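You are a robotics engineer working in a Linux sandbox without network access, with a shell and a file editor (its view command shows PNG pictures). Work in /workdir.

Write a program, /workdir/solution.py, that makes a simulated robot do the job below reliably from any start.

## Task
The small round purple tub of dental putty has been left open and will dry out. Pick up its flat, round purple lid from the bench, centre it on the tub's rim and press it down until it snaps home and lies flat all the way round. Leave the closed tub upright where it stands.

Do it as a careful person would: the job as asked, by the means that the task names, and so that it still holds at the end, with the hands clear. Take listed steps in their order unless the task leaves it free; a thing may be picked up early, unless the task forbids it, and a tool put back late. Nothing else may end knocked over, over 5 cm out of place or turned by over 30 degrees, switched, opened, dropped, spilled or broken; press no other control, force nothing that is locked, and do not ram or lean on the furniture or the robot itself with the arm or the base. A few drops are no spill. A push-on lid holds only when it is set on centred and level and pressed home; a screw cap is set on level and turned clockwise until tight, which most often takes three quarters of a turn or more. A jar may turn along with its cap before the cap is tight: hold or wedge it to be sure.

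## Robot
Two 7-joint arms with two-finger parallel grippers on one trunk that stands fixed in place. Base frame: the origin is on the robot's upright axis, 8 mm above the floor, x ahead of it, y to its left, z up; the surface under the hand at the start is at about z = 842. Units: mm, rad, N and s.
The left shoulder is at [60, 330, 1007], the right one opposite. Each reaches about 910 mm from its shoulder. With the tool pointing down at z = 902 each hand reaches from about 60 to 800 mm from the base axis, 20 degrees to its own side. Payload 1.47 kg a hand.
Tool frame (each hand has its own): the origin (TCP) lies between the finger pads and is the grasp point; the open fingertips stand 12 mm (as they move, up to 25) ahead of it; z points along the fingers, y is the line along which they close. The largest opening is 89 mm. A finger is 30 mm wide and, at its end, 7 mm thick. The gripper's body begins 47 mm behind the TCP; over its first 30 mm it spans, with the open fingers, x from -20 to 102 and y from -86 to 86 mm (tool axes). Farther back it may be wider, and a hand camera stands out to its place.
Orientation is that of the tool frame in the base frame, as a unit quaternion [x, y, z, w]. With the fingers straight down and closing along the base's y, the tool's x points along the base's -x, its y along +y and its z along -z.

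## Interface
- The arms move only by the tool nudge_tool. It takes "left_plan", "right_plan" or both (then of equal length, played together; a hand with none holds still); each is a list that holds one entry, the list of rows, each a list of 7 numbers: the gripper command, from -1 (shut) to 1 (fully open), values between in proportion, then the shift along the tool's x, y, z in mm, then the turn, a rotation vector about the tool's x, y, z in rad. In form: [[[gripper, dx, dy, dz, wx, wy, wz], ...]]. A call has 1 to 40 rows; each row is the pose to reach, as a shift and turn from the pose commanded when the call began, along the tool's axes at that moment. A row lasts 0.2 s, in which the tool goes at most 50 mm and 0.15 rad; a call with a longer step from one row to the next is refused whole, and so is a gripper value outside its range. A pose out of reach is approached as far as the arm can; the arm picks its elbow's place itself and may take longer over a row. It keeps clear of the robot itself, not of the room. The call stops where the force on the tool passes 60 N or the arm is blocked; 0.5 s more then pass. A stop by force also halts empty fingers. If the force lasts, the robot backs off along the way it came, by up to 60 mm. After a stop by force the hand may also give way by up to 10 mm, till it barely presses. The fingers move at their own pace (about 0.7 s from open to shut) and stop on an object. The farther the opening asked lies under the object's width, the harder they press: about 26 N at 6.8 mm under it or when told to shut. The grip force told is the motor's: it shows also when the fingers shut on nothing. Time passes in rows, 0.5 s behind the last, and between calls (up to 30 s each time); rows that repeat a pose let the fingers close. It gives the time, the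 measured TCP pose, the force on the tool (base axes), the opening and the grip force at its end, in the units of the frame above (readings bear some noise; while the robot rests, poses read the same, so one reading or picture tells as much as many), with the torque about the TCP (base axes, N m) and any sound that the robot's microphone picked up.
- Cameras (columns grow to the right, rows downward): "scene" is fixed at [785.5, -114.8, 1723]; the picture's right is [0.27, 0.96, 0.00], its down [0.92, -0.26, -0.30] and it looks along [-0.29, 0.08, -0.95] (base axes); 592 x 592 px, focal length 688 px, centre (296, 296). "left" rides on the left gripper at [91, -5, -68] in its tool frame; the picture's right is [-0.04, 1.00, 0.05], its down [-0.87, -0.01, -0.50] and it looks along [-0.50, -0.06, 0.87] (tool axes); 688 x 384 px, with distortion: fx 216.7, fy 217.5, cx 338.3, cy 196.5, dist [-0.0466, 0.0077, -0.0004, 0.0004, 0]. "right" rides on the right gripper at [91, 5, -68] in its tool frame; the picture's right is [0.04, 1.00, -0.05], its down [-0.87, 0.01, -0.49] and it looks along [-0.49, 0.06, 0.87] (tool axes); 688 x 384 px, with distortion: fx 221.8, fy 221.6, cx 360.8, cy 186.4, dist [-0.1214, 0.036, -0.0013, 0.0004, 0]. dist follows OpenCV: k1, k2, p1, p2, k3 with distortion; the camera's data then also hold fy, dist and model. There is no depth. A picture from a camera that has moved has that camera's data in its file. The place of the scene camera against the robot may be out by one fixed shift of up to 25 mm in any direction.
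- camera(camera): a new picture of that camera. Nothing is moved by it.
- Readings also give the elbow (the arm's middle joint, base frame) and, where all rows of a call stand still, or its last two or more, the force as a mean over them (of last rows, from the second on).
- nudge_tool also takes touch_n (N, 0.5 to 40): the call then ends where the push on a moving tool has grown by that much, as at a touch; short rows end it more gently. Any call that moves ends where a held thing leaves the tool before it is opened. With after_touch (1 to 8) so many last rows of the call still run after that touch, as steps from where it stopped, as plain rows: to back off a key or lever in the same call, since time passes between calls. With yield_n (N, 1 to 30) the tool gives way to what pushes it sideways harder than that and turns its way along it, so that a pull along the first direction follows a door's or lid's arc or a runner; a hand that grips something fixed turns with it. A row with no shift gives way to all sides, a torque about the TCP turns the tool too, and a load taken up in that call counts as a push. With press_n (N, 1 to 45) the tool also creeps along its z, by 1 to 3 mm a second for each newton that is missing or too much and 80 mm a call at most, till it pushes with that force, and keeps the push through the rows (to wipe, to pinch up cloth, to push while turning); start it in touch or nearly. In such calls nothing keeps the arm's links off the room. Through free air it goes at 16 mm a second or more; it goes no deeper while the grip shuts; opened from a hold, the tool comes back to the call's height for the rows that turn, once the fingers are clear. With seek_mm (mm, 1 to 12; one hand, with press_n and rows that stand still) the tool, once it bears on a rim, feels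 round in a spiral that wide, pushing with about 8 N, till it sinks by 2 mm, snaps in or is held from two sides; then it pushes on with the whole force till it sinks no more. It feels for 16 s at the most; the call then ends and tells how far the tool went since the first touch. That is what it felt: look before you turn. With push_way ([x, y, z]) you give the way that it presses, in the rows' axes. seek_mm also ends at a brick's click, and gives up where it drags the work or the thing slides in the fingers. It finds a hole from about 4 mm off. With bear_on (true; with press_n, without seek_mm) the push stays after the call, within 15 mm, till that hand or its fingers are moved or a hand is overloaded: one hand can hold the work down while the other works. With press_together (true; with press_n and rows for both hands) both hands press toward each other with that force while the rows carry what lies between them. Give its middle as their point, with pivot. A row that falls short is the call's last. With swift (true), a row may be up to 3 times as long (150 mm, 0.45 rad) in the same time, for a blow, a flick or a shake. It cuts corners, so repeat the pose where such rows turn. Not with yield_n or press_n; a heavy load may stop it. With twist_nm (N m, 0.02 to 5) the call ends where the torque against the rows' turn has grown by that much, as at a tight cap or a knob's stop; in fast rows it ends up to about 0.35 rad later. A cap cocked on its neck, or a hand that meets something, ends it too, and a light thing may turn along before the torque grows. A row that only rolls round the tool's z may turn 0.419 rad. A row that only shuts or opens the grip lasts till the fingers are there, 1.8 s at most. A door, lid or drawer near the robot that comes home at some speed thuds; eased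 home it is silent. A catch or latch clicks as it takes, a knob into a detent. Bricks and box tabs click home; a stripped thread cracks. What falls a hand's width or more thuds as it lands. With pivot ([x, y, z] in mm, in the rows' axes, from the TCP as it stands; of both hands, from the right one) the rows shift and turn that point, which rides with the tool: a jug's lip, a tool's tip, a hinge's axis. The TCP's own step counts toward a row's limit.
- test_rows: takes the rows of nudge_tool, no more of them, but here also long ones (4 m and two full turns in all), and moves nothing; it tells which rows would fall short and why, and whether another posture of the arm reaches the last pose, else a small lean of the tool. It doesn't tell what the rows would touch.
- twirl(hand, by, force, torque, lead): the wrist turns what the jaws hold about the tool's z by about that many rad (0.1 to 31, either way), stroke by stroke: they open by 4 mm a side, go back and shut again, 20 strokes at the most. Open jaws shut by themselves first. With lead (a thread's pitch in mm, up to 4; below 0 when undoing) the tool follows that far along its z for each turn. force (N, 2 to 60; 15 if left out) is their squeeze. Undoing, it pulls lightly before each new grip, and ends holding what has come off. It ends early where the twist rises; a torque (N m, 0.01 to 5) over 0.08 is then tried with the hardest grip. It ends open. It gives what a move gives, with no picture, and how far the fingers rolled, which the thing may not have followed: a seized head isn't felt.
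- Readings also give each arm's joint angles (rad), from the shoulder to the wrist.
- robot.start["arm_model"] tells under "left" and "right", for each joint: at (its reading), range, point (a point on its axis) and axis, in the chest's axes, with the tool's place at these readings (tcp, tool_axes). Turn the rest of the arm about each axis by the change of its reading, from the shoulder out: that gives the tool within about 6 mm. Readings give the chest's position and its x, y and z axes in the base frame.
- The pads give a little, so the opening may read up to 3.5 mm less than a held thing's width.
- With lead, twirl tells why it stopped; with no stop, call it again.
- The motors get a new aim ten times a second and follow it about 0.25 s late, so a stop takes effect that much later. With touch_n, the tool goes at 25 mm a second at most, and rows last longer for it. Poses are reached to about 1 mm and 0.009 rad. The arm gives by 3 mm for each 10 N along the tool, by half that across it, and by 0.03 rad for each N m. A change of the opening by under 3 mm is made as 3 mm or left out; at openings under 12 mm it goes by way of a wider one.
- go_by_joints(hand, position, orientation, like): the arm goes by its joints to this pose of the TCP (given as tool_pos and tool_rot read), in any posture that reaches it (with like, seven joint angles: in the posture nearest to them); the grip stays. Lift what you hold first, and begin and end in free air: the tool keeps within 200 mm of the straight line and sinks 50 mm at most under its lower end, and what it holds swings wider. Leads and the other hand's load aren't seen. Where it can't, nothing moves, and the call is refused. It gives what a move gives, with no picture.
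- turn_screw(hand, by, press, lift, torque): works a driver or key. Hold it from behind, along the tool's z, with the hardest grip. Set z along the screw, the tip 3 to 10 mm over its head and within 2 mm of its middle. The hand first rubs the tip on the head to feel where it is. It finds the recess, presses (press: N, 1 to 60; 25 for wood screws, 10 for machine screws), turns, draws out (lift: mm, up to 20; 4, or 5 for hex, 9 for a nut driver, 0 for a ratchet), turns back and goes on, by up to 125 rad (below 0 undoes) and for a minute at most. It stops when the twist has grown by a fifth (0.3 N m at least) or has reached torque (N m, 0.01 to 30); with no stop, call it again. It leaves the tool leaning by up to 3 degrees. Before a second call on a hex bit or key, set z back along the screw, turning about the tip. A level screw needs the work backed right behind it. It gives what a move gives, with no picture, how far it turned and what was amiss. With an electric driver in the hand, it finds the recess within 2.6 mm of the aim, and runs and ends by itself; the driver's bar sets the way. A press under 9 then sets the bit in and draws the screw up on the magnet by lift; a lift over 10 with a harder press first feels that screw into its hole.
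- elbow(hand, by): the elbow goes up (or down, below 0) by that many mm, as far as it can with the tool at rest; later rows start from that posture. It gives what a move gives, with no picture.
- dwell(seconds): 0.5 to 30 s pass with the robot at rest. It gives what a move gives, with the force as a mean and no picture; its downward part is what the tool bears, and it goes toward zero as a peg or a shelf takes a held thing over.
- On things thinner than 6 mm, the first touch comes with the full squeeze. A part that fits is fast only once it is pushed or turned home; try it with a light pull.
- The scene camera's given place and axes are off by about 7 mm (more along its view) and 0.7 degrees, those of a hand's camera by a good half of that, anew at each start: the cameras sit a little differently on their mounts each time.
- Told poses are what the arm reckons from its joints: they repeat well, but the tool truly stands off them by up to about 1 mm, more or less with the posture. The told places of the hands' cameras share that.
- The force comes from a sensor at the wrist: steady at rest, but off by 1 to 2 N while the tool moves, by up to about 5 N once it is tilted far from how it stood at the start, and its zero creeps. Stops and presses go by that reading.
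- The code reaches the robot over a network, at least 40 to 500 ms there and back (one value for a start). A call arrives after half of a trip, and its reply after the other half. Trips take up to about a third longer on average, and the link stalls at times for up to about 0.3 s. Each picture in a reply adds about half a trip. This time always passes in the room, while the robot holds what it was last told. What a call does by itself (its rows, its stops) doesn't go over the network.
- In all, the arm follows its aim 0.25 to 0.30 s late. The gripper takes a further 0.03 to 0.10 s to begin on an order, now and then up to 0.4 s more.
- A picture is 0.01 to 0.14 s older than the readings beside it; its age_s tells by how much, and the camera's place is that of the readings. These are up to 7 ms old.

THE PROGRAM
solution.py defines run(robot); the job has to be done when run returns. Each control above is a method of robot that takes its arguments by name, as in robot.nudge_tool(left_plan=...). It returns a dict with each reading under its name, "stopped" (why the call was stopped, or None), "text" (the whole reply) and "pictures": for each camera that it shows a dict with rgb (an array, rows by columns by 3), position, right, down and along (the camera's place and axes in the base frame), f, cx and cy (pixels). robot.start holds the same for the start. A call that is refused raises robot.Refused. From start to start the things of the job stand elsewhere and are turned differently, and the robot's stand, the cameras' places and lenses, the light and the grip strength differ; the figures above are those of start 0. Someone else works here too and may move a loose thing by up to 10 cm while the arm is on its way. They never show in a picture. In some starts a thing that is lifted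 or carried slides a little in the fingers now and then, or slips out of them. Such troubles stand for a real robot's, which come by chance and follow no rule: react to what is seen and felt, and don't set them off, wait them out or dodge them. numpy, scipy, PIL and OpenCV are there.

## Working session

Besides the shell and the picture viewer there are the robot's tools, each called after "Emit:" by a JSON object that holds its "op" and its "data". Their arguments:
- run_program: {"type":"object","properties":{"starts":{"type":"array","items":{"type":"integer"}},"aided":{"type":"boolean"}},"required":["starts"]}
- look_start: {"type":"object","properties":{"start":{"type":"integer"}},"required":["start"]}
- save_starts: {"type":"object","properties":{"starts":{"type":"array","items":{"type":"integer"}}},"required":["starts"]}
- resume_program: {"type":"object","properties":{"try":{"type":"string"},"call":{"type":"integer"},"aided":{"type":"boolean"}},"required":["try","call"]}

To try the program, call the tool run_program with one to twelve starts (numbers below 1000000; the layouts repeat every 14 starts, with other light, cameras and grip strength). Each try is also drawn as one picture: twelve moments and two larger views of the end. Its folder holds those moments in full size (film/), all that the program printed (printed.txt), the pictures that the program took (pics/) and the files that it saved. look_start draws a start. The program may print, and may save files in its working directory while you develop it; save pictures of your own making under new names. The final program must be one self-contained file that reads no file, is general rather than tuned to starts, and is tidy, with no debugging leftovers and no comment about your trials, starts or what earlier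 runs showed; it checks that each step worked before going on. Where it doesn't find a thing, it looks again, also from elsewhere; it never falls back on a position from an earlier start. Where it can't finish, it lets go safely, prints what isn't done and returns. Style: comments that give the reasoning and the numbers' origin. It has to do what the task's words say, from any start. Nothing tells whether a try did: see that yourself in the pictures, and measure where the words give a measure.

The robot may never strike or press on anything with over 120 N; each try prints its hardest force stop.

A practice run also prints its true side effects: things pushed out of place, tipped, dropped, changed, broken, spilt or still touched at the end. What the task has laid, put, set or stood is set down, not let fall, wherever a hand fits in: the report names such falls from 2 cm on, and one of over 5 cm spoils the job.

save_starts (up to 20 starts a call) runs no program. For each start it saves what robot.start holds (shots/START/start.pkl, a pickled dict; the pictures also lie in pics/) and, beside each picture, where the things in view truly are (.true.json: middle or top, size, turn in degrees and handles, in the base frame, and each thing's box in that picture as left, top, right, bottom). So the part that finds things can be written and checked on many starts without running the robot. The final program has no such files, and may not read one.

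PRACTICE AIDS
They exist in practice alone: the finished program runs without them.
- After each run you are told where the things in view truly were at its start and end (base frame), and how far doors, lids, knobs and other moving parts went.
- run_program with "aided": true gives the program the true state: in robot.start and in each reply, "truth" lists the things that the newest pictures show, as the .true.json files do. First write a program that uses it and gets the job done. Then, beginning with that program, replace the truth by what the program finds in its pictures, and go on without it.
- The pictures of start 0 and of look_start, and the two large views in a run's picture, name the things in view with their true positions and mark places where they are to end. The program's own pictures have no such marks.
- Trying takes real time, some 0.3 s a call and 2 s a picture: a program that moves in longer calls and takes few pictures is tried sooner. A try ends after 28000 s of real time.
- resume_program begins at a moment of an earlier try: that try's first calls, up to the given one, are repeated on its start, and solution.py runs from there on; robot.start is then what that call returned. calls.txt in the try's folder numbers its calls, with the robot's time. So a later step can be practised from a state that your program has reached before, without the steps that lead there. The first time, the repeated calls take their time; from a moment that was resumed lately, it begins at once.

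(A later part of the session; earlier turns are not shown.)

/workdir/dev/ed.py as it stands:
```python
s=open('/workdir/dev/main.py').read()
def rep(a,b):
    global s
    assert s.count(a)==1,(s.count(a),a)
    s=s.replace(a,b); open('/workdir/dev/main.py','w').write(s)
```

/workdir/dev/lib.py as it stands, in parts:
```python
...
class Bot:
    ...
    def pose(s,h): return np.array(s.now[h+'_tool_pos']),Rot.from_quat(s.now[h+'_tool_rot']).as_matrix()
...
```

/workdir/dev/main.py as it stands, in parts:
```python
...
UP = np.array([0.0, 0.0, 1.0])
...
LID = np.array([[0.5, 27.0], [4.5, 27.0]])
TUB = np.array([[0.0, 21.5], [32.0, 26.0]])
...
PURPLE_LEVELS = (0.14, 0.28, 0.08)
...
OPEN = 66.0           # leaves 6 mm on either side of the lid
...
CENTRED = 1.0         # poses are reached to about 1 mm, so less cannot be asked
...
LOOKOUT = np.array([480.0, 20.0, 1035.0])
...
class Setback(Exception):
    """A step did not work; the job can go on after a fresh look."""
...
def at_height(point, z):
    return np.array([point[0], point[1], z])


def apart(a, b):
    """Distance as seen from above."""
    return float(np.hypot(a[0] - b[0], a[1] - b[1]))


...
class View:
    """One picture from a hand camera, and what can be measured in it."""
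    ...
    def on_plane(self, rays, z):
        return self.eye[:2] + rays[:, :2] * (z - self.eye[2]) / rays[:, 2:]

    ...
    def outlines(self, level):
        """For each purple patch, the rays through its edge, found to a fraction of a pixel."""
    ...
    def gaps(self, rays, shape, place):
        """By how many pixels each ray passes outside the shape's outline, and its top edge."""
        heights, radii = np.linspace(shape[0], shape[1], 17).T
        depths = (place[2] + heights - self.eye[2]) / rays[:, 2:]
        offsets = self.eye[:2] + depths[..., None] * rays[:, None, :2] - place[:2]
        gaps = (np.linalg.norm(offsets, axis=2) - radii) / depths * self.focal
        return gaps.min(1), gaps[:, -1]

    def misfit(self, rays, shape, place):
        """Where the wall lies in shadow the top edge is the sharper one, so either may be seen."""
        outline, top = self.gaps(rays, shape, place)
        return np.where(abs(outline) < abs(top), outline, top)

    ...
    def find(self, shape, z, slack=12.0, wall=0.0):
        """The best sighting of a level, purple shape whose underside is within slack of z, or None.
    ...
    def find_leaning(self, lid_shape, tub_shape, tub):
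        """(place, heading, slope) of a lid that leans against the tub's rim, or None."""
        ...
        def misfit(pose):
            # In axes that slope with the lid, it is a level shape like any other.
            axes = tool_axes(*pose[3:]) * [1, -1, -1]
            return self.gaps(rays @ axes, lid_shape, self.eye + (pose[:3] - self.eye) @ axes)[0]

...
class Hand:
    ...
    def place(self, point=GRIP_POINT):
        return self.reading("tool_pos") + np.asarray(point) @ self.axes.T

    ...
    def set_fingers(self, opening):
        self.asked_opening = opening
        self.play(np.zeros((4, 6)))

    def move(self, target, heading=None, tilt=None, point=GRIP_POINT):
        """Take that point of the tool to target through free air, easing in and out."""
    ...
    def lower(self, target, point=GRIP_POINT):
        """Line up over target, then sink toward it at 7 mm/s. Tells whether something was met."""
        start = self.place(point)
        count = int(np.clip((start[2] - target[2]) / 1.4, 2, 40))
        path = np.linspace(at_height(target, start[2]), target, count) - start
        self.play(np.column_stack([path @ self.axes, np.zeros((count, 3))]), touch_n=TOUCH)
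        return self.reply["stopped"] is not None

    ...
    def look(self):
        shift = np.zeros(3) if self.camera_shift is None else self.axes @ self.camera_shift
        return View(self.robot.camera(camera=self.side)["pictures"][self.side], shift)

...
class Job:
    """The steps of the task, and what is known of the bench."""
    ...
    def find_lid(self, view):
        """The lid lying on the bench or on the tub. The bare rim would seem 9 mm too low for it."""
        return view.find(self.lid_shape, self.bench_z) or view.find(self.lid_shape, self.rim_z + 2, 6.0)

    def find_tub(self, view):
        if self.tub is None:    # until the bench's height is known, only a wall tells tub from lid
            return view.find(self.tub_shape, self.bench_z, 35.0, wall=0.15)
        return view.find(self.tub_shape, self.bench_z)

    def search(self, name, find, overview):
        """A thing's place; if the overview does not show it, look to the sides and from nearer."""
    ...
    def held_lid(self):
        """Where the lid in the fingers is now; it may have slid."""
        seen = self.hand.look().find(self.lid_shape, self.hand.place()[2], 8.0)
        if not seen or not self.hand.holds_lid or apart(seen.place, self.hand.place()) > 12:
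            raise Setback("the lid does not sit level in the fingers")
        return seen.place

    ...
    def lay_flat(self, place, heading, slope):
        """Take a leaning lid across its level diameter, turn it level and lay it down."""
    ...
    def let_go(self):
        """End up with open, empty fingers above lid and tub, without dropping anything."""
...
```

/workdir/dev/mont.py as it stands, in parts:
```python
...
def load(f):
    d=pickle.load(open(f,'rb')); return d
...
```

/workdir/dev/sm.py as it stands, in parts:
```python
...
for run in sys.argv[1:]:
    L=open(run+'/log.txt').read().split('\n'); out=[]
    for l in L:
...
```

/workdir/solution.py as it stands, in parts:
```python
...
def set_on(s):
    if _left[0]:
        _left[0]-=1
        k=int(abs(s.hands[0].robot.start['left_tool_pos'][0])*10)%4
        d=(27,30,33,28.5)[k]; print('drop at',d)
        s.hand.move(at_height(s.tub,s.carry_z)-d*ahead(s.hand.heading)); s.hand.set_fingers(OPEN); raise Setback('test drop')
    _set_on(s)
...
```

```bash
cd /workdir && PYTHONPATH=dev python - <<'E'
import ed; from ed import rep
s=ed.s
rep('''        lid, tub = self.find_lid(view), self.find_tub(view)
        self.tub = tub.place if tub else self.tub
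        leaning = None if lid else view.find_leaning(self.lid_shape, self.tub_shape, self.tub)
        if not leaning:
            return lid
        self.lay_flat(*leaning)
        self.let_go()
        return self.find_lid(hand.look())
''','''        tub = self.find_tub(view)
        self.tub = tub.place if tub else self.tub
        leaning = view.find_leaning(self.lid_shape, self.tub_shape, self.tub)
        if leaning:
            self.lay_flat(*leaning)
            self.let_go()
            view = hand.look()
        return self.find_lid(view)
''')
rep('''        hand.lower(at_height(spot, self.bench_z - 10))
''','''        hand.lower(at_height(spot, self.bench_z - 10))
        hand.set_fingers(OPEN)
''')
rep('"""Bring the held lid down on a free','"""Lay the held lid on a free')
rep("seen.support >= 0.5 and","seen.support >= 0.6 and")
E
cat > dev/t5.py <<'E'
import sys,glob; sys.path.insert(0,'dev')
from main import *; from mont import *
np.set_printoptions(precision=1,suppress=True,linewidth=200)
for run,tub,fs in (('015_start12',[832,80,856],range(10,20)),('015_start20',[722,177,854],range(8,10)),('014_start20',[722,177,854],range(8,13)),('014_start6',[722,177,854],range(12,16)),('014_start18',[658,74,852],range(8,12)),('015_start29',[645,144,858],range(8,12))):
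    for k in fs:
        d=load(f'runs/{run}/v{k:02d}.pkl'); v=View(d['pic'],0); t=v.find(TUB,tub[2]); l=v.find(LID,tub[2]) or v.find(LID,tub[2]+34,6)
        a=v.find_leaning(LID,TUB,t.place if t else np.array(tub,float))
        print(run,k,(v.eye-tub).round(),'tub',t and (t.place-tub,round(t.support,2)),'lid',l and (l.place-tub,round(l.support,2)),'lean',a and (a[0]-tub,np.degrees(a[1:])))
E
python dev/t5.py | sed 's/array//g'
```

```text
015_start12 10 [-26. -20. 213.] tub (([0.9, 0. , 2.1]), 0.79) lid None lean (([-27.8, -11.9,  24.6]), ([19.9, 57.8]))
015_start12 11 [-97. -50. 219.] tub (([1.3, 1. , 2.4]), 0.79) lid None lean (([-27.2, -10.8,  24.8]), ([19.9, 58.7]))
015_start12 12 [-71. -34. 267.] tub (([1.1, 1. , 2.1]), 0.79) lid None lean (([-27.4, -10.8,  24.7]), ([20.2, 58.7]))
015_start12 13 [-72. -34. 266.] tub (([0.9, 1. , 2.3]), 0.79) lid None lean (([-27.6, -10.7,  24.8]), ([20. , 58.5]))
015_start12 14 [-371.  -70.  313.] tub None lid None lean None
015_start12 15 [-394.  -75.  313.] tub None lid None lean None
015_start12 16 [-402.  -58.  314.] tub None lid None lean None
015_start12 17 [-241.  -29.  254.] tub None lid None lean (([-71.8, -10.6,  81.7]), ([64.1, 41.5]))
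015_start12 18 [-120.   -8.  244.] tub (([0.5, 1.2, 2.5]), 0.79) lid None lean (([-27.5, -10.8,  23.9]), ([20.3, 59.8]))
015_start12 19 [-396.  -77.  313.] tub None lid None lean None
015_start20 8 [-10.  -1. 218.] tub (([ 0.9,  1.1, -0.3]), 0.79) lid None lean (([-26.3, -14.3,  22. ]), ([16.8, 62. ]))
015_start20 9 [-81. -38. 221.] tub (([1.3, 1.4, 0.2]), 0.79) lid None lean (([-24.7, -13.4,  22. ]), ([17.6, 62.6]))
014_start20 8 [ -9.  -1. 219.] tub (([0.8, 2. , 0.1]), 0.79) lid None lean (([-26.7, -11.8,  22.2]), ([21.4, 61.6]))
014_start20 9 [-255. -154.  321.] tub None lid None lean (([-25.7, -12.3,  29.3]), ([23.9, 49.8]))
014_start20 10 [-284. -160.  322.] tub None lid None lean (([-25.1, -10.5,  26.4]), ([23.4, 54.5]))
014_start20 11 [-281. -149.  322.] tub None lid None lean None
014_start20 12 [-126. -113.  263.] tub (([ 2.5,  3. , -0.5]), 0.79) lid None lean (([-24.5, -10.7,  22.9]), ([22.6, 62.9]))
014_start6 12 [-17.  -6. 213.] tub (([0.5, 0.3, 0.1]), 0.96) lid (([-49. , -22.3,  -0.1]), 0.96) lean (([-48.9, -22.3,   0.7]), ([23.9,  3.1]))
014_start6 13 [-77. -33. 232.] tub (([1. , 0.3, 0.4]), 1.0) lid (([-48.6, -22.4,   0.5]), 1.0) lean (([-48.5, -22.3,   1.9]), ([23.7, 19.9]))
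014_start6 14 [-31. -11. 179.] tub (([0.4, 0.6, 0.8]), 1.0) lid (([-49.1, -22. ,  -0.1]), 1.0) lean (([-49.1, -21.9,   0. ]), ([24., -0.]))
014_start6 15 [-32. -10. 135.] tub (([0.3, 0.6, 0.9]), 1.0) lid (([-49.3, -21.9,  -0.2]), 0.75) lean (([-49.6, -21.8,  -1.5]), ([ 16.5, -10.7]))
014_start18 8 [ -4.   5. 206.] tub (([-20.3,  -2.9,  10.8]), 0.75) lid (([-20.9,  -3.2,  32.1]), 0.75) lean (([ 0.2,  1.2, 23.2]), ([-89.9,  -7.3]))
014_start18 9 [-54.  -6. 256.] tub None lid (([-20.6,  -3. ,  32.8]), 0.71) lean (([-21.1,  -3.1,  30.6]), ([11. , 27.3]))
014_start18 10 [ -4.   4. 203.] tub (([-20.1,  -3.1,  10.5]), 0.79) lid (([-20.7,  -3.4,  31.8]), 0.79) lean (([-0.4,  0.8, 28.7]), ([-89.2, -18. ]))
014_start18 11 [ -4.   6. 161.] tub (([-20. ,  -3.2,   9.2]), 0.75) lid (([-20.7,  -3.6,  32.1]), 0.75) lean (([ 0.5,  1.2, 25.6]), ([-88. ,  13.8]))
015_start29 8 [-13. -14. 217.] tub (([-0.1, -0.4,  1. ]), 1.0) lid (([-52.7, -28.2,   0.9]), 1.0) lean (([-52.5, -28.1,   3. ]), ([30.2,  5.8]))
015_start29 9 [-86. -52. 235.] tub (([ 0.6, -0.3,  0.8]), 1.0) lid (([-52.4, -28.5,   1.6]), 1.0) lean (([-52.4, -28.5,   3.7]), ([30.1, 24.8]))
015_start29 10 [-41. -29. 183.] tub (([ 0.2, -0.6,  1.4]), 1.0) lid (([-52.7, -28.5,   0.9]), 1.0) lean (([-52.6, -28.5,   2.2]), ([30.1,  6.4]))
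015_start29 11 [-41. -29. 138.] tub (([-0.1, -0.7,  1.8]), 1.0) lid (([-52.8, -28.5,   0.7]), 0.83) lean (([-53.2, -28.1,  -0.6]), ([24.5, -2.7]))
```

```bash
cd /workdir && PYTHONPATH=dev python - <<'E'
import ed; from ed import rep
s=ed.s
rep(s[s.index('    def find_leaning('):s.index('        def misfit(pose):')],'''    def purple_beside(self, shape, place):
        """Rays through the edge of whatever else is purple close by; None if there is next to none."""
        rays = np.vstack([np.empty((0, 3)), *self.outlines(PURPLE_LEVELS[0])])
        near = np.linalg.norm(self.on_plane(rays, place[2]) - place[:2], axis=1) < 80
        rays = rays[near & (self.gaps(rays, shape, place)[0] > 2.0)]
        return rays if len(rays) >= 50 else None

    def find_leaning(self, lid_shape, tub_shape, tub):
        """(place, slope) of a lid that leans against the tub's rim, or None."""
        rays = self.purple_beside(tub_shape, tub)
        if rays is None:
            return None

''')
rep('''        return (pose[:3], *pose[3:]) if np.median(abs(misfit(pose))) < 0.8 else None
''','''        fits = np.median(abs(misfit(pose))) < 0.8 and np.linalg.norm(pose[:3] - guess[:3]) < 12
        return (pose[:3], pose[4]) if fits and pose[4] > np.radians(33) else None
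''')
rep('''    def lay_flat(self, place, heading, slope):''','''    def lay_flat(self, place, slope):''')
rep('''        hand, tilt = self.hand, np.radians(55)
''','''        hand, heading, tilt = self.hand, bearing(place, self.tub), np.radians(55)
''')
rep('''def tool_axes(''','''def bearing(start, end):
    return float(np.arctan2(end[1] - start[1], end[0] - start[0]))


def tool_axes(''')
rep("np.arctan2(target[1] - LOOKOUT[1], target[0] - LOOKOUT[0] + 60)","bearing(LOOKOUT - [60, 0, 0], target)")
rep('''        self.hand.move(at_height(self.tub, self.carry_z))
        return self.hand.lower(at_height(self.tub, self.rim_z - 9))
''','''        self.hand.move(at_height(self.lid, self.carry_z))
        return self.hand.lower(at_height(self.lid, self.rim_z - 9))
''')
rep(s[s.index('    def held_lid(self):'):s.index('    def sight_tub')],'''    def held_lid(self, over_tub):
        """Where the lid in the fingers is now; it may have slid. Over the tub it must hide it."""
        view = self.hand.look()
        seen = view.find(self.lid_shape, self.hand.place()[2], 8.0)
        if not seen or not self.hand.holds_lid or apart(seen.place, self.hand.place()) > 12:
            raise Setback("the lid does not sit level in the fingers")
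        if over_tub and view.purple_beside(self.lid_shape, seen.place) is not None:
            raise Setback("the tub is no longer under the lid")
        return seen.place

''')
rep('''        hand.move(at_height(self.tub, self.carry_z))
        for tries_left in (3, 2, 1, 0):
            if not hand.lower(at_height(hand.place() + self.tub - self.held_lid(), self.rim_z - 9)):
                raise Setback("the lid did not meet the rim")
            if apart(self.held_lid(), self.tub) < CENTRED or not tries_left:
                break
            hand.move(at_height(hand.place(), self.carry_z))
''','''        hand.move(hand.place() + at_height(self.tub, self.carry_z) - self.held_lid(over_tub=False))
        for tries_left in (3, 2, 1, 0):
            off = self.held_lid(over_tub=True) - self.tub
            if not hand.lower(at_height(hand.place() - off, self.rim_z - 9)):
                raise Setback("the lid did not meet the rim")
            if apart(self.held_lid(over_tub=True), self.tub) < CENTRED or not tries_left:
                break
            hand.move(hand.place() + 6 * UP)
''')
rep("CLEARANCE = 8.0 ","CLEARANCE = 10.0")
E
cat > dev/t6.py <<'E'
import sys,glob,re; sys.path.insert(0,'dev')
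from main import *; from mont import *
n=bad=0
for run in sorted(glob.glob('runs/01[1-9]*')+glob.glob('runs/0[2-9]*')):
    try: L=open(run+'/log.txt').read().split('\n')
    except: continue
    for a,b in zip(L,L[1:]):
        if re.search('set_on (move|lower)',a) and 'look ' in b:
            d=load(f'{run}/v{int(b.split()[1]):02d}.pkl'); v=View(d['pic'],0); r=d['reply']; z=r[d['side']+'_tool_pos'][2]-33
            l=v.find(LID,z,22); n+=1
            rays=np.vstack([np.empty((0,3)),*v.outlines(.14)]); k=((np.linalg.norm(v.on_plane(rays,l.place[2])-l.place[:2],axis=1)<80)&(v.gaps(rays,LID,l.place)[0]>2)).sum()
            if k>3: print(run,b.strip(),k,l.support)
print(n)
E
python dev/t6.py; cat > dev/x4.py <<'E'
_ch=Job.choose_hand; _at=Job.approach_tub; _once={'l','t'}
def _k(s): return int(abs(s.hands[0].robot.start['left_tool_pos'][0])*10)%4
def ch(s):
    if 'l' in _once:
        _once.remove('l'); s.lid=s.lid+[(-95,0,0),(0,95,0),(70,70,0),(-60,-40,0)][_k(s)]
    return _ch(s)
def at(s):
    if 't' in _once:
        _once.remove('t'); s.tub=s.tub+[(95,20,0),(-90,-30,0),(0,-95,0),(110,60,0)][_k(s)]
    return _at(s)
Job.choose_hand=ch; Job.approach_tub=at
E
cat dev/main.py dev/dbg.py dev/x4.py > solution.py
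```

```text
runs/011_start100 look 18 16 0.9583333333333334
runs/011_start100 look 19 7 0.9166666666666666
runs/011_start101 look 10 36 1.0
runs/011_start101 look 11 29 1.0
runs/011_start103 look 8 192 0.9166666666666666
runs/011_start103 look 9 171 0.9166666666666666
runs/013_start106 look 8 60 0.9583333333333334
runs/013_start106 look 9 64 0.9166666666666666
runs/013_start107 look 10 95 0.9583333333333334
runs/013_start107 look 11 81 1.0
runs/013_start110 look 10 176 0.9166666666666666
runs/013_start110 look 11 174 0.9166666666666666
runs/013_start111 look 16 138 0.9166666666666666
runs/013_start111 look 17 135 0.9166666666666666
runs/013_start98 look 9 98 1.0
runs/013_start98 look 10 87 1.0
runs/013_start99 look 8 27 0.9583333333333334
runs/013_start99 look 9 41 0.9583333333333334
runs/014_start18 look 14 32 1.0
runs/014_start18 look 15 12 1.0
runs/014_start4 look 18 68 1.0
runs/014_start4 look 19 57 1.0
runs/014_start6 look 27 83 0.8333333333333334
runs/014_start6 look 28 93 0.8333333333333334
runs/015_start20 look 16 126 0.9166666666666666
runs/015_start20 look 17 106 0.9583333333333334
runs/015_start29 look 14 40 1.0
runs/015_start29 look 15 26 1.0
42
```

Emit:
{"op": "run_program", "data": {"starts": [2,13,23,9], "aided": true}}

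```text
start 2: the program ran to its end; ended at 393 s after 239 calls; force stops 0; side effects: none; picture: runs/016_start2/film.png
truly, at the start (base frame, mm): putty tub middle [719.0, 108.0, 868.0], turned 20.0 degrees; end lamp lower arm middle [564.0, -260.0, 1129.0], turned to 0.0 degrees (shut -30.0, open 30.0); end lamp swivel middle [531.0, -278.0, 897.0], turned to 0.0 degrees (shut -70.0, open 70.0); syringe screw plunger middle [746.0, 259.0, 946.0], turned to 0.0 degrees (shut 0.0, open 360.0); syringe screw plunger middle [745.0, 293.0, 946.0], turned to 0.0 degrees (shut 0.0, open 360.0); dentine syringe middle [746.0, 259.0, 892.0], turned 98.0 degrees; dentine syringe middle [745.0, 293.0, 892.0], turned 94.0 degrees; syringe screw plunger middle [765.0, 293.0, 946.0], turned to 0.0 degrees (shut 0.0, open 360.0); syringe cap middle [746.0, 259.0, 863.0], turned 98.0 degrees; syringe screw plunger middle [785.0, 260.0, 946.0], turned to 0.0 degrees (shut 0.0, open 360.0); syringe screw plunger middle [737.0, 399.0, 946.0], turned to -0.0 degrees (shut 0.0, open 360.0); dentine syringe middle [765.0, 293.0, 892.0], turned 81.0 degrees; syringe screw plunger middle [784.0, 294.0, 946.0], turned to 0.0 degrees (shut 0.0, open 360.0); dentine syringe rack middle [775.0, 277.0, 884.0], turned 91.0 degrees; teaching lamp swivel middle [623.0, 510.0, 897.0], turned to -0.0 degrees (shut -70.0, open 70.0); dentine syringe middle [785.0, 260.0, 892.0], turned 96.0 degrees
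truly, at the end (base frame, mm): putty tub middle [719.0, 108.0, 868.0], turned 20.0 degrees; putty tub lid middle [640.0, -30.0, 855.0], turned 103.0 degrees; end lamp lower arm middle [564.0, -260.0, 1129.0], turned to 0.0 degrees (shut -30.0, open 30.0); end lamp swivel middle [531.0, -278.0, 897.0], turned to 0.0 degrees (shut -70.0, open 70.0); syringe screw plunger middle [746.0, 259.0, 946.0], turned to 0.0 degrees (shut 0.0, open 360.0); dentine syringe middle [746.0, 259.0, 892.0], turned 98.0 degrees; syringe screw plunger middle [745.0, 293.0, 946.0], turned to 0.0 degrees (shut 0.0, open 360.0); syringe screw plunger middle [785.0, 260.0, 946.0], turned to 0.0 degrees (shut 0.0, open 360.0); syringe cap middle [746.0, 259.0, 863.0], turned 98.0 degrees; syringe screw plunger middle [765.0, 293.0, 946.0], turned to 0.0 degrees (shut 0.0, open 360.0); dentine syringe middle [745.0, 293.0, 892.0], turned 94.0 degrees; syringe screw plunger middle [805.0, 260.0, 946.0], turned to 0.0 degrees (shut 0.0, open 360.0); dentine syringe middle [785.0, 260.0, 892.0], turned 96.0 degrees; syringe screw plunger middle [784.0, 294.0, 946.0], turned to 0.0 degrees (shut 0.0, open 360.0); dentine syringe rack middle [775.0, 277.0, 884.0], turned 91.0 degrees; end lamp upper arm middle [727.0, -171.0, 1353.0], turned to 0.0 degrees (shut -35.0, open 35.0)
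truly, parts that move: end lamp lower arm turns from -30 (shut) to 30 (open) degrees: 0 at the start, 0 to 0 on the way, 0 at the end; end lamp swivel turns from -70 (shut) to 70 (open) degrees: 0 at the start, 0 to 0 on the way, 0 at the end; syringe screw plunger turns from 0 (shut) to 360 (open) degrees: 0 at the start, 0 to 0 on the way, 0 at the end; syringe screw plunger turns from 0 (shut) to 360 (open) degrees: 0 at the start, 0 to 0 on the way, 0 at the end; syringe screw plunger turns from 0 (shut) to 360 (open) degrees: 0 at the start, 0 to 0 on the way, 0 at the end; syringe screw plunger turns from 0 (shut) to 360 (open) degrees: 0 at the start, 0 to 0 on the way, 0 at the end; syringe screw plunger turns from 0 (shut) to 360 (open) degrees: -0 at the start, -0 to -0 on the way, -0 at the end; syringe screw plunger turns from 0 (shut) to 360 (open) degrees: 0 at the start, 0 to 0 on the way, 0 at the end
Setback: the lid is no longer where it was.
Setback: the tub is no longer under the lid.
Setback: the tub is no longer under the lid.
Setback: the lid has slipped out of the fingers.
Setback: the tub is no longer under the lid.
Setback: the lid has slipped out of the fingers.
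Setback: the tub is no longer under the lid.
Setback: the lid has slipped out of the fingers.
Setback: the tub is no longer under the lid.
Setback: the tub is no longer under the lid.
Setback: the tub is no longer under the lid.
Setback: the tub is no longer under the lid.
Not done: the lid is not pressed home on the tub, because it did not work in 12 attempts.

start 13: the program ran to its end; ended at 467 s after 271 calls; force stops 0; side effects: none; picture: runs/016_start13/film.png
truly, at the start (base frame, mm): putty tub middle [629.0, 75.0, 874.0], turned 60.0 degrees; end lamp lower arm middle [568.0, -239.0, 1135.0], turned to 0.0 degrees (shut -30.0, open 30.0); end lamp swivel middle [537.0, -261.0, 903.0], turned to 0.0 degrees (shut -70.0, open 70.0); syringe screw plunger middle [680.0, 299.0, 952.0], turned to 0.0 degrees (shut 0.0, open 360.0); syringe screw plunger middle [675.0, 332.0, 952.0], turned to 0.0 degrees (shut 0.0, open 360.0); dentine syringe middle [680.0, 299.0, 898.0], turned 106.0 degrees; syringe screw plunger middle [694.0, 335.0, 952.0], turned to 0.0 degrees (shut 0.0, open 360.0); dentine syringe middle [675.0, 332.0, 898.0], turned 102.0 degrees; syringe screw plunger middle [718.0, 305.0, 952.0], turned to 0.0 degrees (shut 0.0, open 360.0); syringe screw plunger middle [713.0, 338.0, 952.0], turned to 0.0 degrees (shut 0.0, open 360.0); dentine syringe middle [694.0, 335.0, 898.0], turned 89.0 degrees; syringe screw plunger middle [738.0, 308.0, 952.0], turned to 0.0 degrees (shut 0.0, open 360.0); dentine syringe rack middle [706.0, 320.0, 890.0], turned 99.0 degrees; dentine syringe middle [718.0, 305.0, 898.0], turned 104.0 degrees; syringe screw plunger middle [652.0, 436.0, 952.0], turned to -0.0 degrees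 (shut 0.0, open 360.0); syringe screw plunger middle [732.0, 341.0, 952.0], turned to 0.0 degrees (shut 0.0, open 360.0)
truly, at the end (base frame, mm): putty tub middle [629.0, 75.0, 874.0], turned 60.0 degrees; putty tub lid middle [599.0, -30.0, 861.0], turned 87.0 degrees; end lamp lower arm middle [568.0, -239.0, 1135.0], turned to 0.0 degrees (shut -30.0, open 30.0); end lamp swivel middle [537.0, -261.0, 903.0], turned to 0.0 degrees (shut -70.0, open 70.0); syringe screw plunger middle [680.0, 299.0, 952.0], turned to 0.0 degrees (shut 0.0, open 360.0); dentine syringe middle [680.0, 299.0, 898.0], turned 106.0 degrees; syringe screw plunger middle [718.0, 305.0, 952.0], turned to 0.0 degrees (shut 0.0, open 360.0); syringe cap middle [680.0, 299.0, 869.0], turned 106.0 degrees; loose tip cap middle [810.0, -54.0, 863.0], turned -179.0 degrees; dentine syringe middle [675.0, 332.0, 898.0], turned 102.0 degrees; syringe screw plunger middle [738.0, 308.0, 952.0], turned to 0.0 degrees (shut 0.0, open 360.0); dentine syringe middle [718.0, 305.0, 898.0], turned 104.0 degrees; felt polishing pad middle [799.0, 167.0, 864.0], turned 75.0 degrees; dentine syringe rack middle [706.0, 320.0, 890.0], turned 99.0 degrees; dentine syringe middle [694.0, 335.0, 898.0], turned 89.0 degrees; syringe cap middle [675.0, 332.0, 869.0], turned 102.0 degrees
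truly, parts that move: end lamp lower arm turns from -30 (shut) to 30 (open) degrees: 0 at the start, 0 to 0 on the way, 0 at the end; end lamp swivel turns from -70 (shut) to 70 (open) degrees: 0 at the start, 0 to 0 on the way, 0 at the end; syringe screw plunger turns from 0 (shut) to 360 (open) degrees: 0 at the start, 0 to 0 on the way, 0 at the end; syringe screw plunger turns from 0 (shut) to 360 (open) degrees: 0 at the start, 0 to 0 on the way, 0 at the end; syringe screw plunger turns from 0 (shut) to 360 (open) degrees: 0 at the start, 0 to 0 on the way, 0 at the end; syringe screw plunger turns from 0 (shut) to 360 (open) degrees: 0 at the start, 0 to 0 on the way, 0 at the end; syringe screw plunger turns from 0 (shut) to 360 (open) degrees: 0 at the start, 0 to 0 on the way, 0 at the end; syringe screw plunger turns from 0 (shut) to 360 (open) degrees: 0 at the start, 0 to 0 on the way, 0 at the end
Setback: the lid is no longer where it was.
Setback: the tub is no longer under the lid.
Setback: the tub is no longer under the lid.
Setback: the tub is no longer under the lid.
Setback: the tub is no longer under the lid.
Setback: the tub is no longer under the lid.
Setback: the tub is no longer under the lid.
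Setback: the tub is no longer under the lid.
Setback: the tub is no longer under the lid.
Setback: the tub is no longer under the lid.
Setback: the tub is no longer under the lid.
Setback: the tub is no longer under the lid.
Not done: the lid is not pressed home on the tub, because it did not work in 12 attempts.

start 23: the program ran to its end; ended at 545 s after 290 calls; force stops 0; side effects: none; picture: runs/016_start23/film.png
truly, at the start (base frame, mm): putty tub middle [762.0, 96.0, 874.0], turned -36.0 degrees; end lamp lower arm middle [622.0, -288.0, 1135.0], turned to 0.0 degrees (shut -30.0, open 30.0); end lamp swivel middle [589.0, -307.0, 903.0], turned to 0.0 degrees (shut -70.0, open 70.0)
truly, at the end (base frame, mm): putty tub middle [762.0, 96.0, 874.0], turned -36.0 degrees; putty tub lid middle [639.0, 21.0, 861.0], turned 170.0 degrees; end lamp lower arm middle [622.0, -288.0, 1135.0], turned to 0.0 degrees (shut -30.0, open 30.0); end lamp swivel middle [589.0, -307.0, 903.0], turned to 0.0 degrees (shut -70.0, open 70.0); syringe screw plunger middle [783.0, 238.0, 952.0], turned to -0.0 degrees (shut 0.0, open 360.0); teaching lamp swivel middle [650.0, 484.0, 903.0], turned to -0.0 degrees (shut -70.0, open 70.0); dentine syringe middle [783.0, 238.0, 898.0], turned 101.0 degrees; syringe screw plunger middle [781.0, 271.0, 952.0], turned to -0.0 degrees (shut 0.0, open 360.0); teaching lamp lower arm middle [704.0, 503.0, 1120.0], turned to 0.0 degrees (shut -30.0, open 30.0); syringe screw plunger middle [822.0, 240.0, 952.0], turned to -0.0 degrees (shut 0.0, open 360.0); dentine syringe middle [781.0, 271.0, 898.0], turned 97.0 degrees; syringe screw plunger middle [800.0, 273.0, 952.0], turned to -0.0 degrees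 (shut 0.0, open 360.0); dentine syringe middle [822.0, 240.0, 898.0], turned 99.0 degrees; dentine syringe middle [800.0, 273.0, 898.0], turned 84.0 degrees; dentine syringe rack middle [811.0, 256.0, 890.0], turned 94.0 degrees; syringe screw plunger middle [820.0, 274.0, 952.0], turned to -0.0 degrees (shut 0.0, open 360.0)
truly, parts that move: end lamp lower arm turns from -30 (shut) to 30 (open) degrees: 0 at the start, 0 to 0 on the way, 0 at the end; end lamp swivel turns from -70 (shut) to 70 (open) degrees: 0 at the start, 0 to 0 on the way, 0 at the end; teaching lamp swivel turns from -70 (shut) to 70 (open) degrees: -0 at the start, -0 to -0 on the way, -0 at the end; teaching lamp lower arm turns from -30 (shut) to 30 (open) degrees: 0 at the start, 0 to 0 on the way, 0 at the end; syringe screw plunger turns from 0 (shut) to 360 (open) degrees: -0 at the start, -0 to -0 on the way, -0 at the end; syringe screw plunger turns from 0 (shut) to 360 (open) degrees: -0 at the start, -0 to -0 on the way, -0 at the end; syringe screw plunger turns from 0 (shut) to 360 (open) degrees: -0 at the start, -0 to -0 on the way, -0 at the end; syringe screw plunger turns from 0 (shut) to 360 (open) degrees: -0 at the start, -0 to -0 on the way, -0 at the end
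Setback: the tub is no longer under the lid.
Setback: the tub is no longer under the lid.
Setback: the tub is no longer under the lid.
Setback: the tub is no longer under the lid.
Setback: the tub is no longer under the lid.
Setback: the tub is no longer under the lid.
Setback: the tub is no longer under the lid.
Setback: the tub is no longer under the lid.
Setback: the tub is no longer under the lid.
Setback: the tub is no longer under the lid.
Setback: the tub is no longer under the lid.
Setback: the tub is no longer under the lid.
Not done: the lid is not pressed home on the tub, because it did not work in 12 attempts.

start 9: the program ran to its end; ended at 126 s after 67 calls; force stops 0; side effects: none; picture: runs/016_start9/film.png
truly, at the start (base frame, mm): putty tub middle [762.0, 96.0, 874.0], turned -36.0 degrees; end lamp lower arm middle [622.0, -288.0, 1135.0], turned to 0.0 degrees (shut -30.0, open 30.0); end lamp swivel middle [589.0, -307.0, 903.0], turned to 0.0 degrees (shut -70.0, open 70.0); syringe screw plunger middle [783.0, 238.0, 952.0], turned to -0.0 degrees (shut 0.0, open 360.0)
truly, at the end (base frame, mm): end lamp lower arm middle [622.0, -288.0, 1135.0], turned to 0.0 degrees (shut -30.0, open 30.0); putty tub lid middle [761.0, 96.0, 893.0], turned -176.0 degrees; end lamp swivel middle [589.0, -307.0, 903.0], turned to 0.0 degrees (shut -70.0, open 70.0); syringe screw plunger middle [783.0, 238.0, 952.0], turned to -0.0 degrees (shut 0.0, open 360.0); dentine syringe middle [783.0, 238.0, 898.0], turned 101.0 degrees; syringe screw plunger middle [781.0, 271.0, 952.0], turned to -0.0 degrees (shut 0.0, open 360.0); syringe cap middle [783.0, 238.0, 869.0], turned 101.0 degrees; dentine syringe middle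 [781.0, 271.0, 898.0], turned 97.0 degrees; syringe screw plunger middle [822.0, 240.0, 952.0], turned to -0.0 degrees (shut 0.0, open 360.0); syringe screw plunger middle [800.0, 273.0, 952.0], turned to 0.0 degrees (shut 0.0, open 360.0); dentine syringe middle [822.0, 240.0, 898.0], turned 99.0 degrees; syringe cap middle [781.0, 271.0, 869.0], turned 97.0 degrees; dentine syringe middle [800.0, 273.0, 898.0], turned 84.0 degrees; dentine syringe rack middle [811.0, 256.0, 890.0], turned 94.0 degrees; syringe screw plunger middle [820.0, 274.0, 952.0], turned to -0.0 degrees (shut 0.0, open 360.0); syringe screw plunger middle [841.0, 241.0, 952.0], turned to 0.0 degrees (shut 0.0, open 360.0)
truly, parts that move: end lamp lower arm turns from -30 (shut) to 30 (open) degrees: 0 at the start, 0 to 0 on the way, 0 at the end; end lamp swivel turns from -70 (shut) to 70 (open) degrees: 0 at the start, 0 to 0 on the way, 0 at the end; syringe screw plunger turns from 0 (shut) to 360 (open) degrees: -0 at the start, -0 to -0 on the way, -0 at the end; teaching lamp swivel turns from -70 (shut) to 70 (open) degrees: -0 at the start, -0 to -0 on the way, -0 at the end; teaching lamp lower arm turns from -30 (shut) to 30 (open) degrees: 0 at the start, 0 to 0 on the way, 0 at the end; syringe screw plunger turns from 0 (shut) to 360 (open) degrees: -0 at the start, -0 to -0 on the way, -0 at the end; syringe screw plunger turns from 0 (shut) to 360 (open) degrees: -0 at the start, -0 to -0 on the way, -0 at the end; syringe screw plunger turns from 0 (shut) to 360 (open) degrees: -0 at the start, -0 to -0 on the way, -0 at the end
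Setback: the tub is out of reach with this grip.
The lid has snapped home and lies flat on the tub.
```

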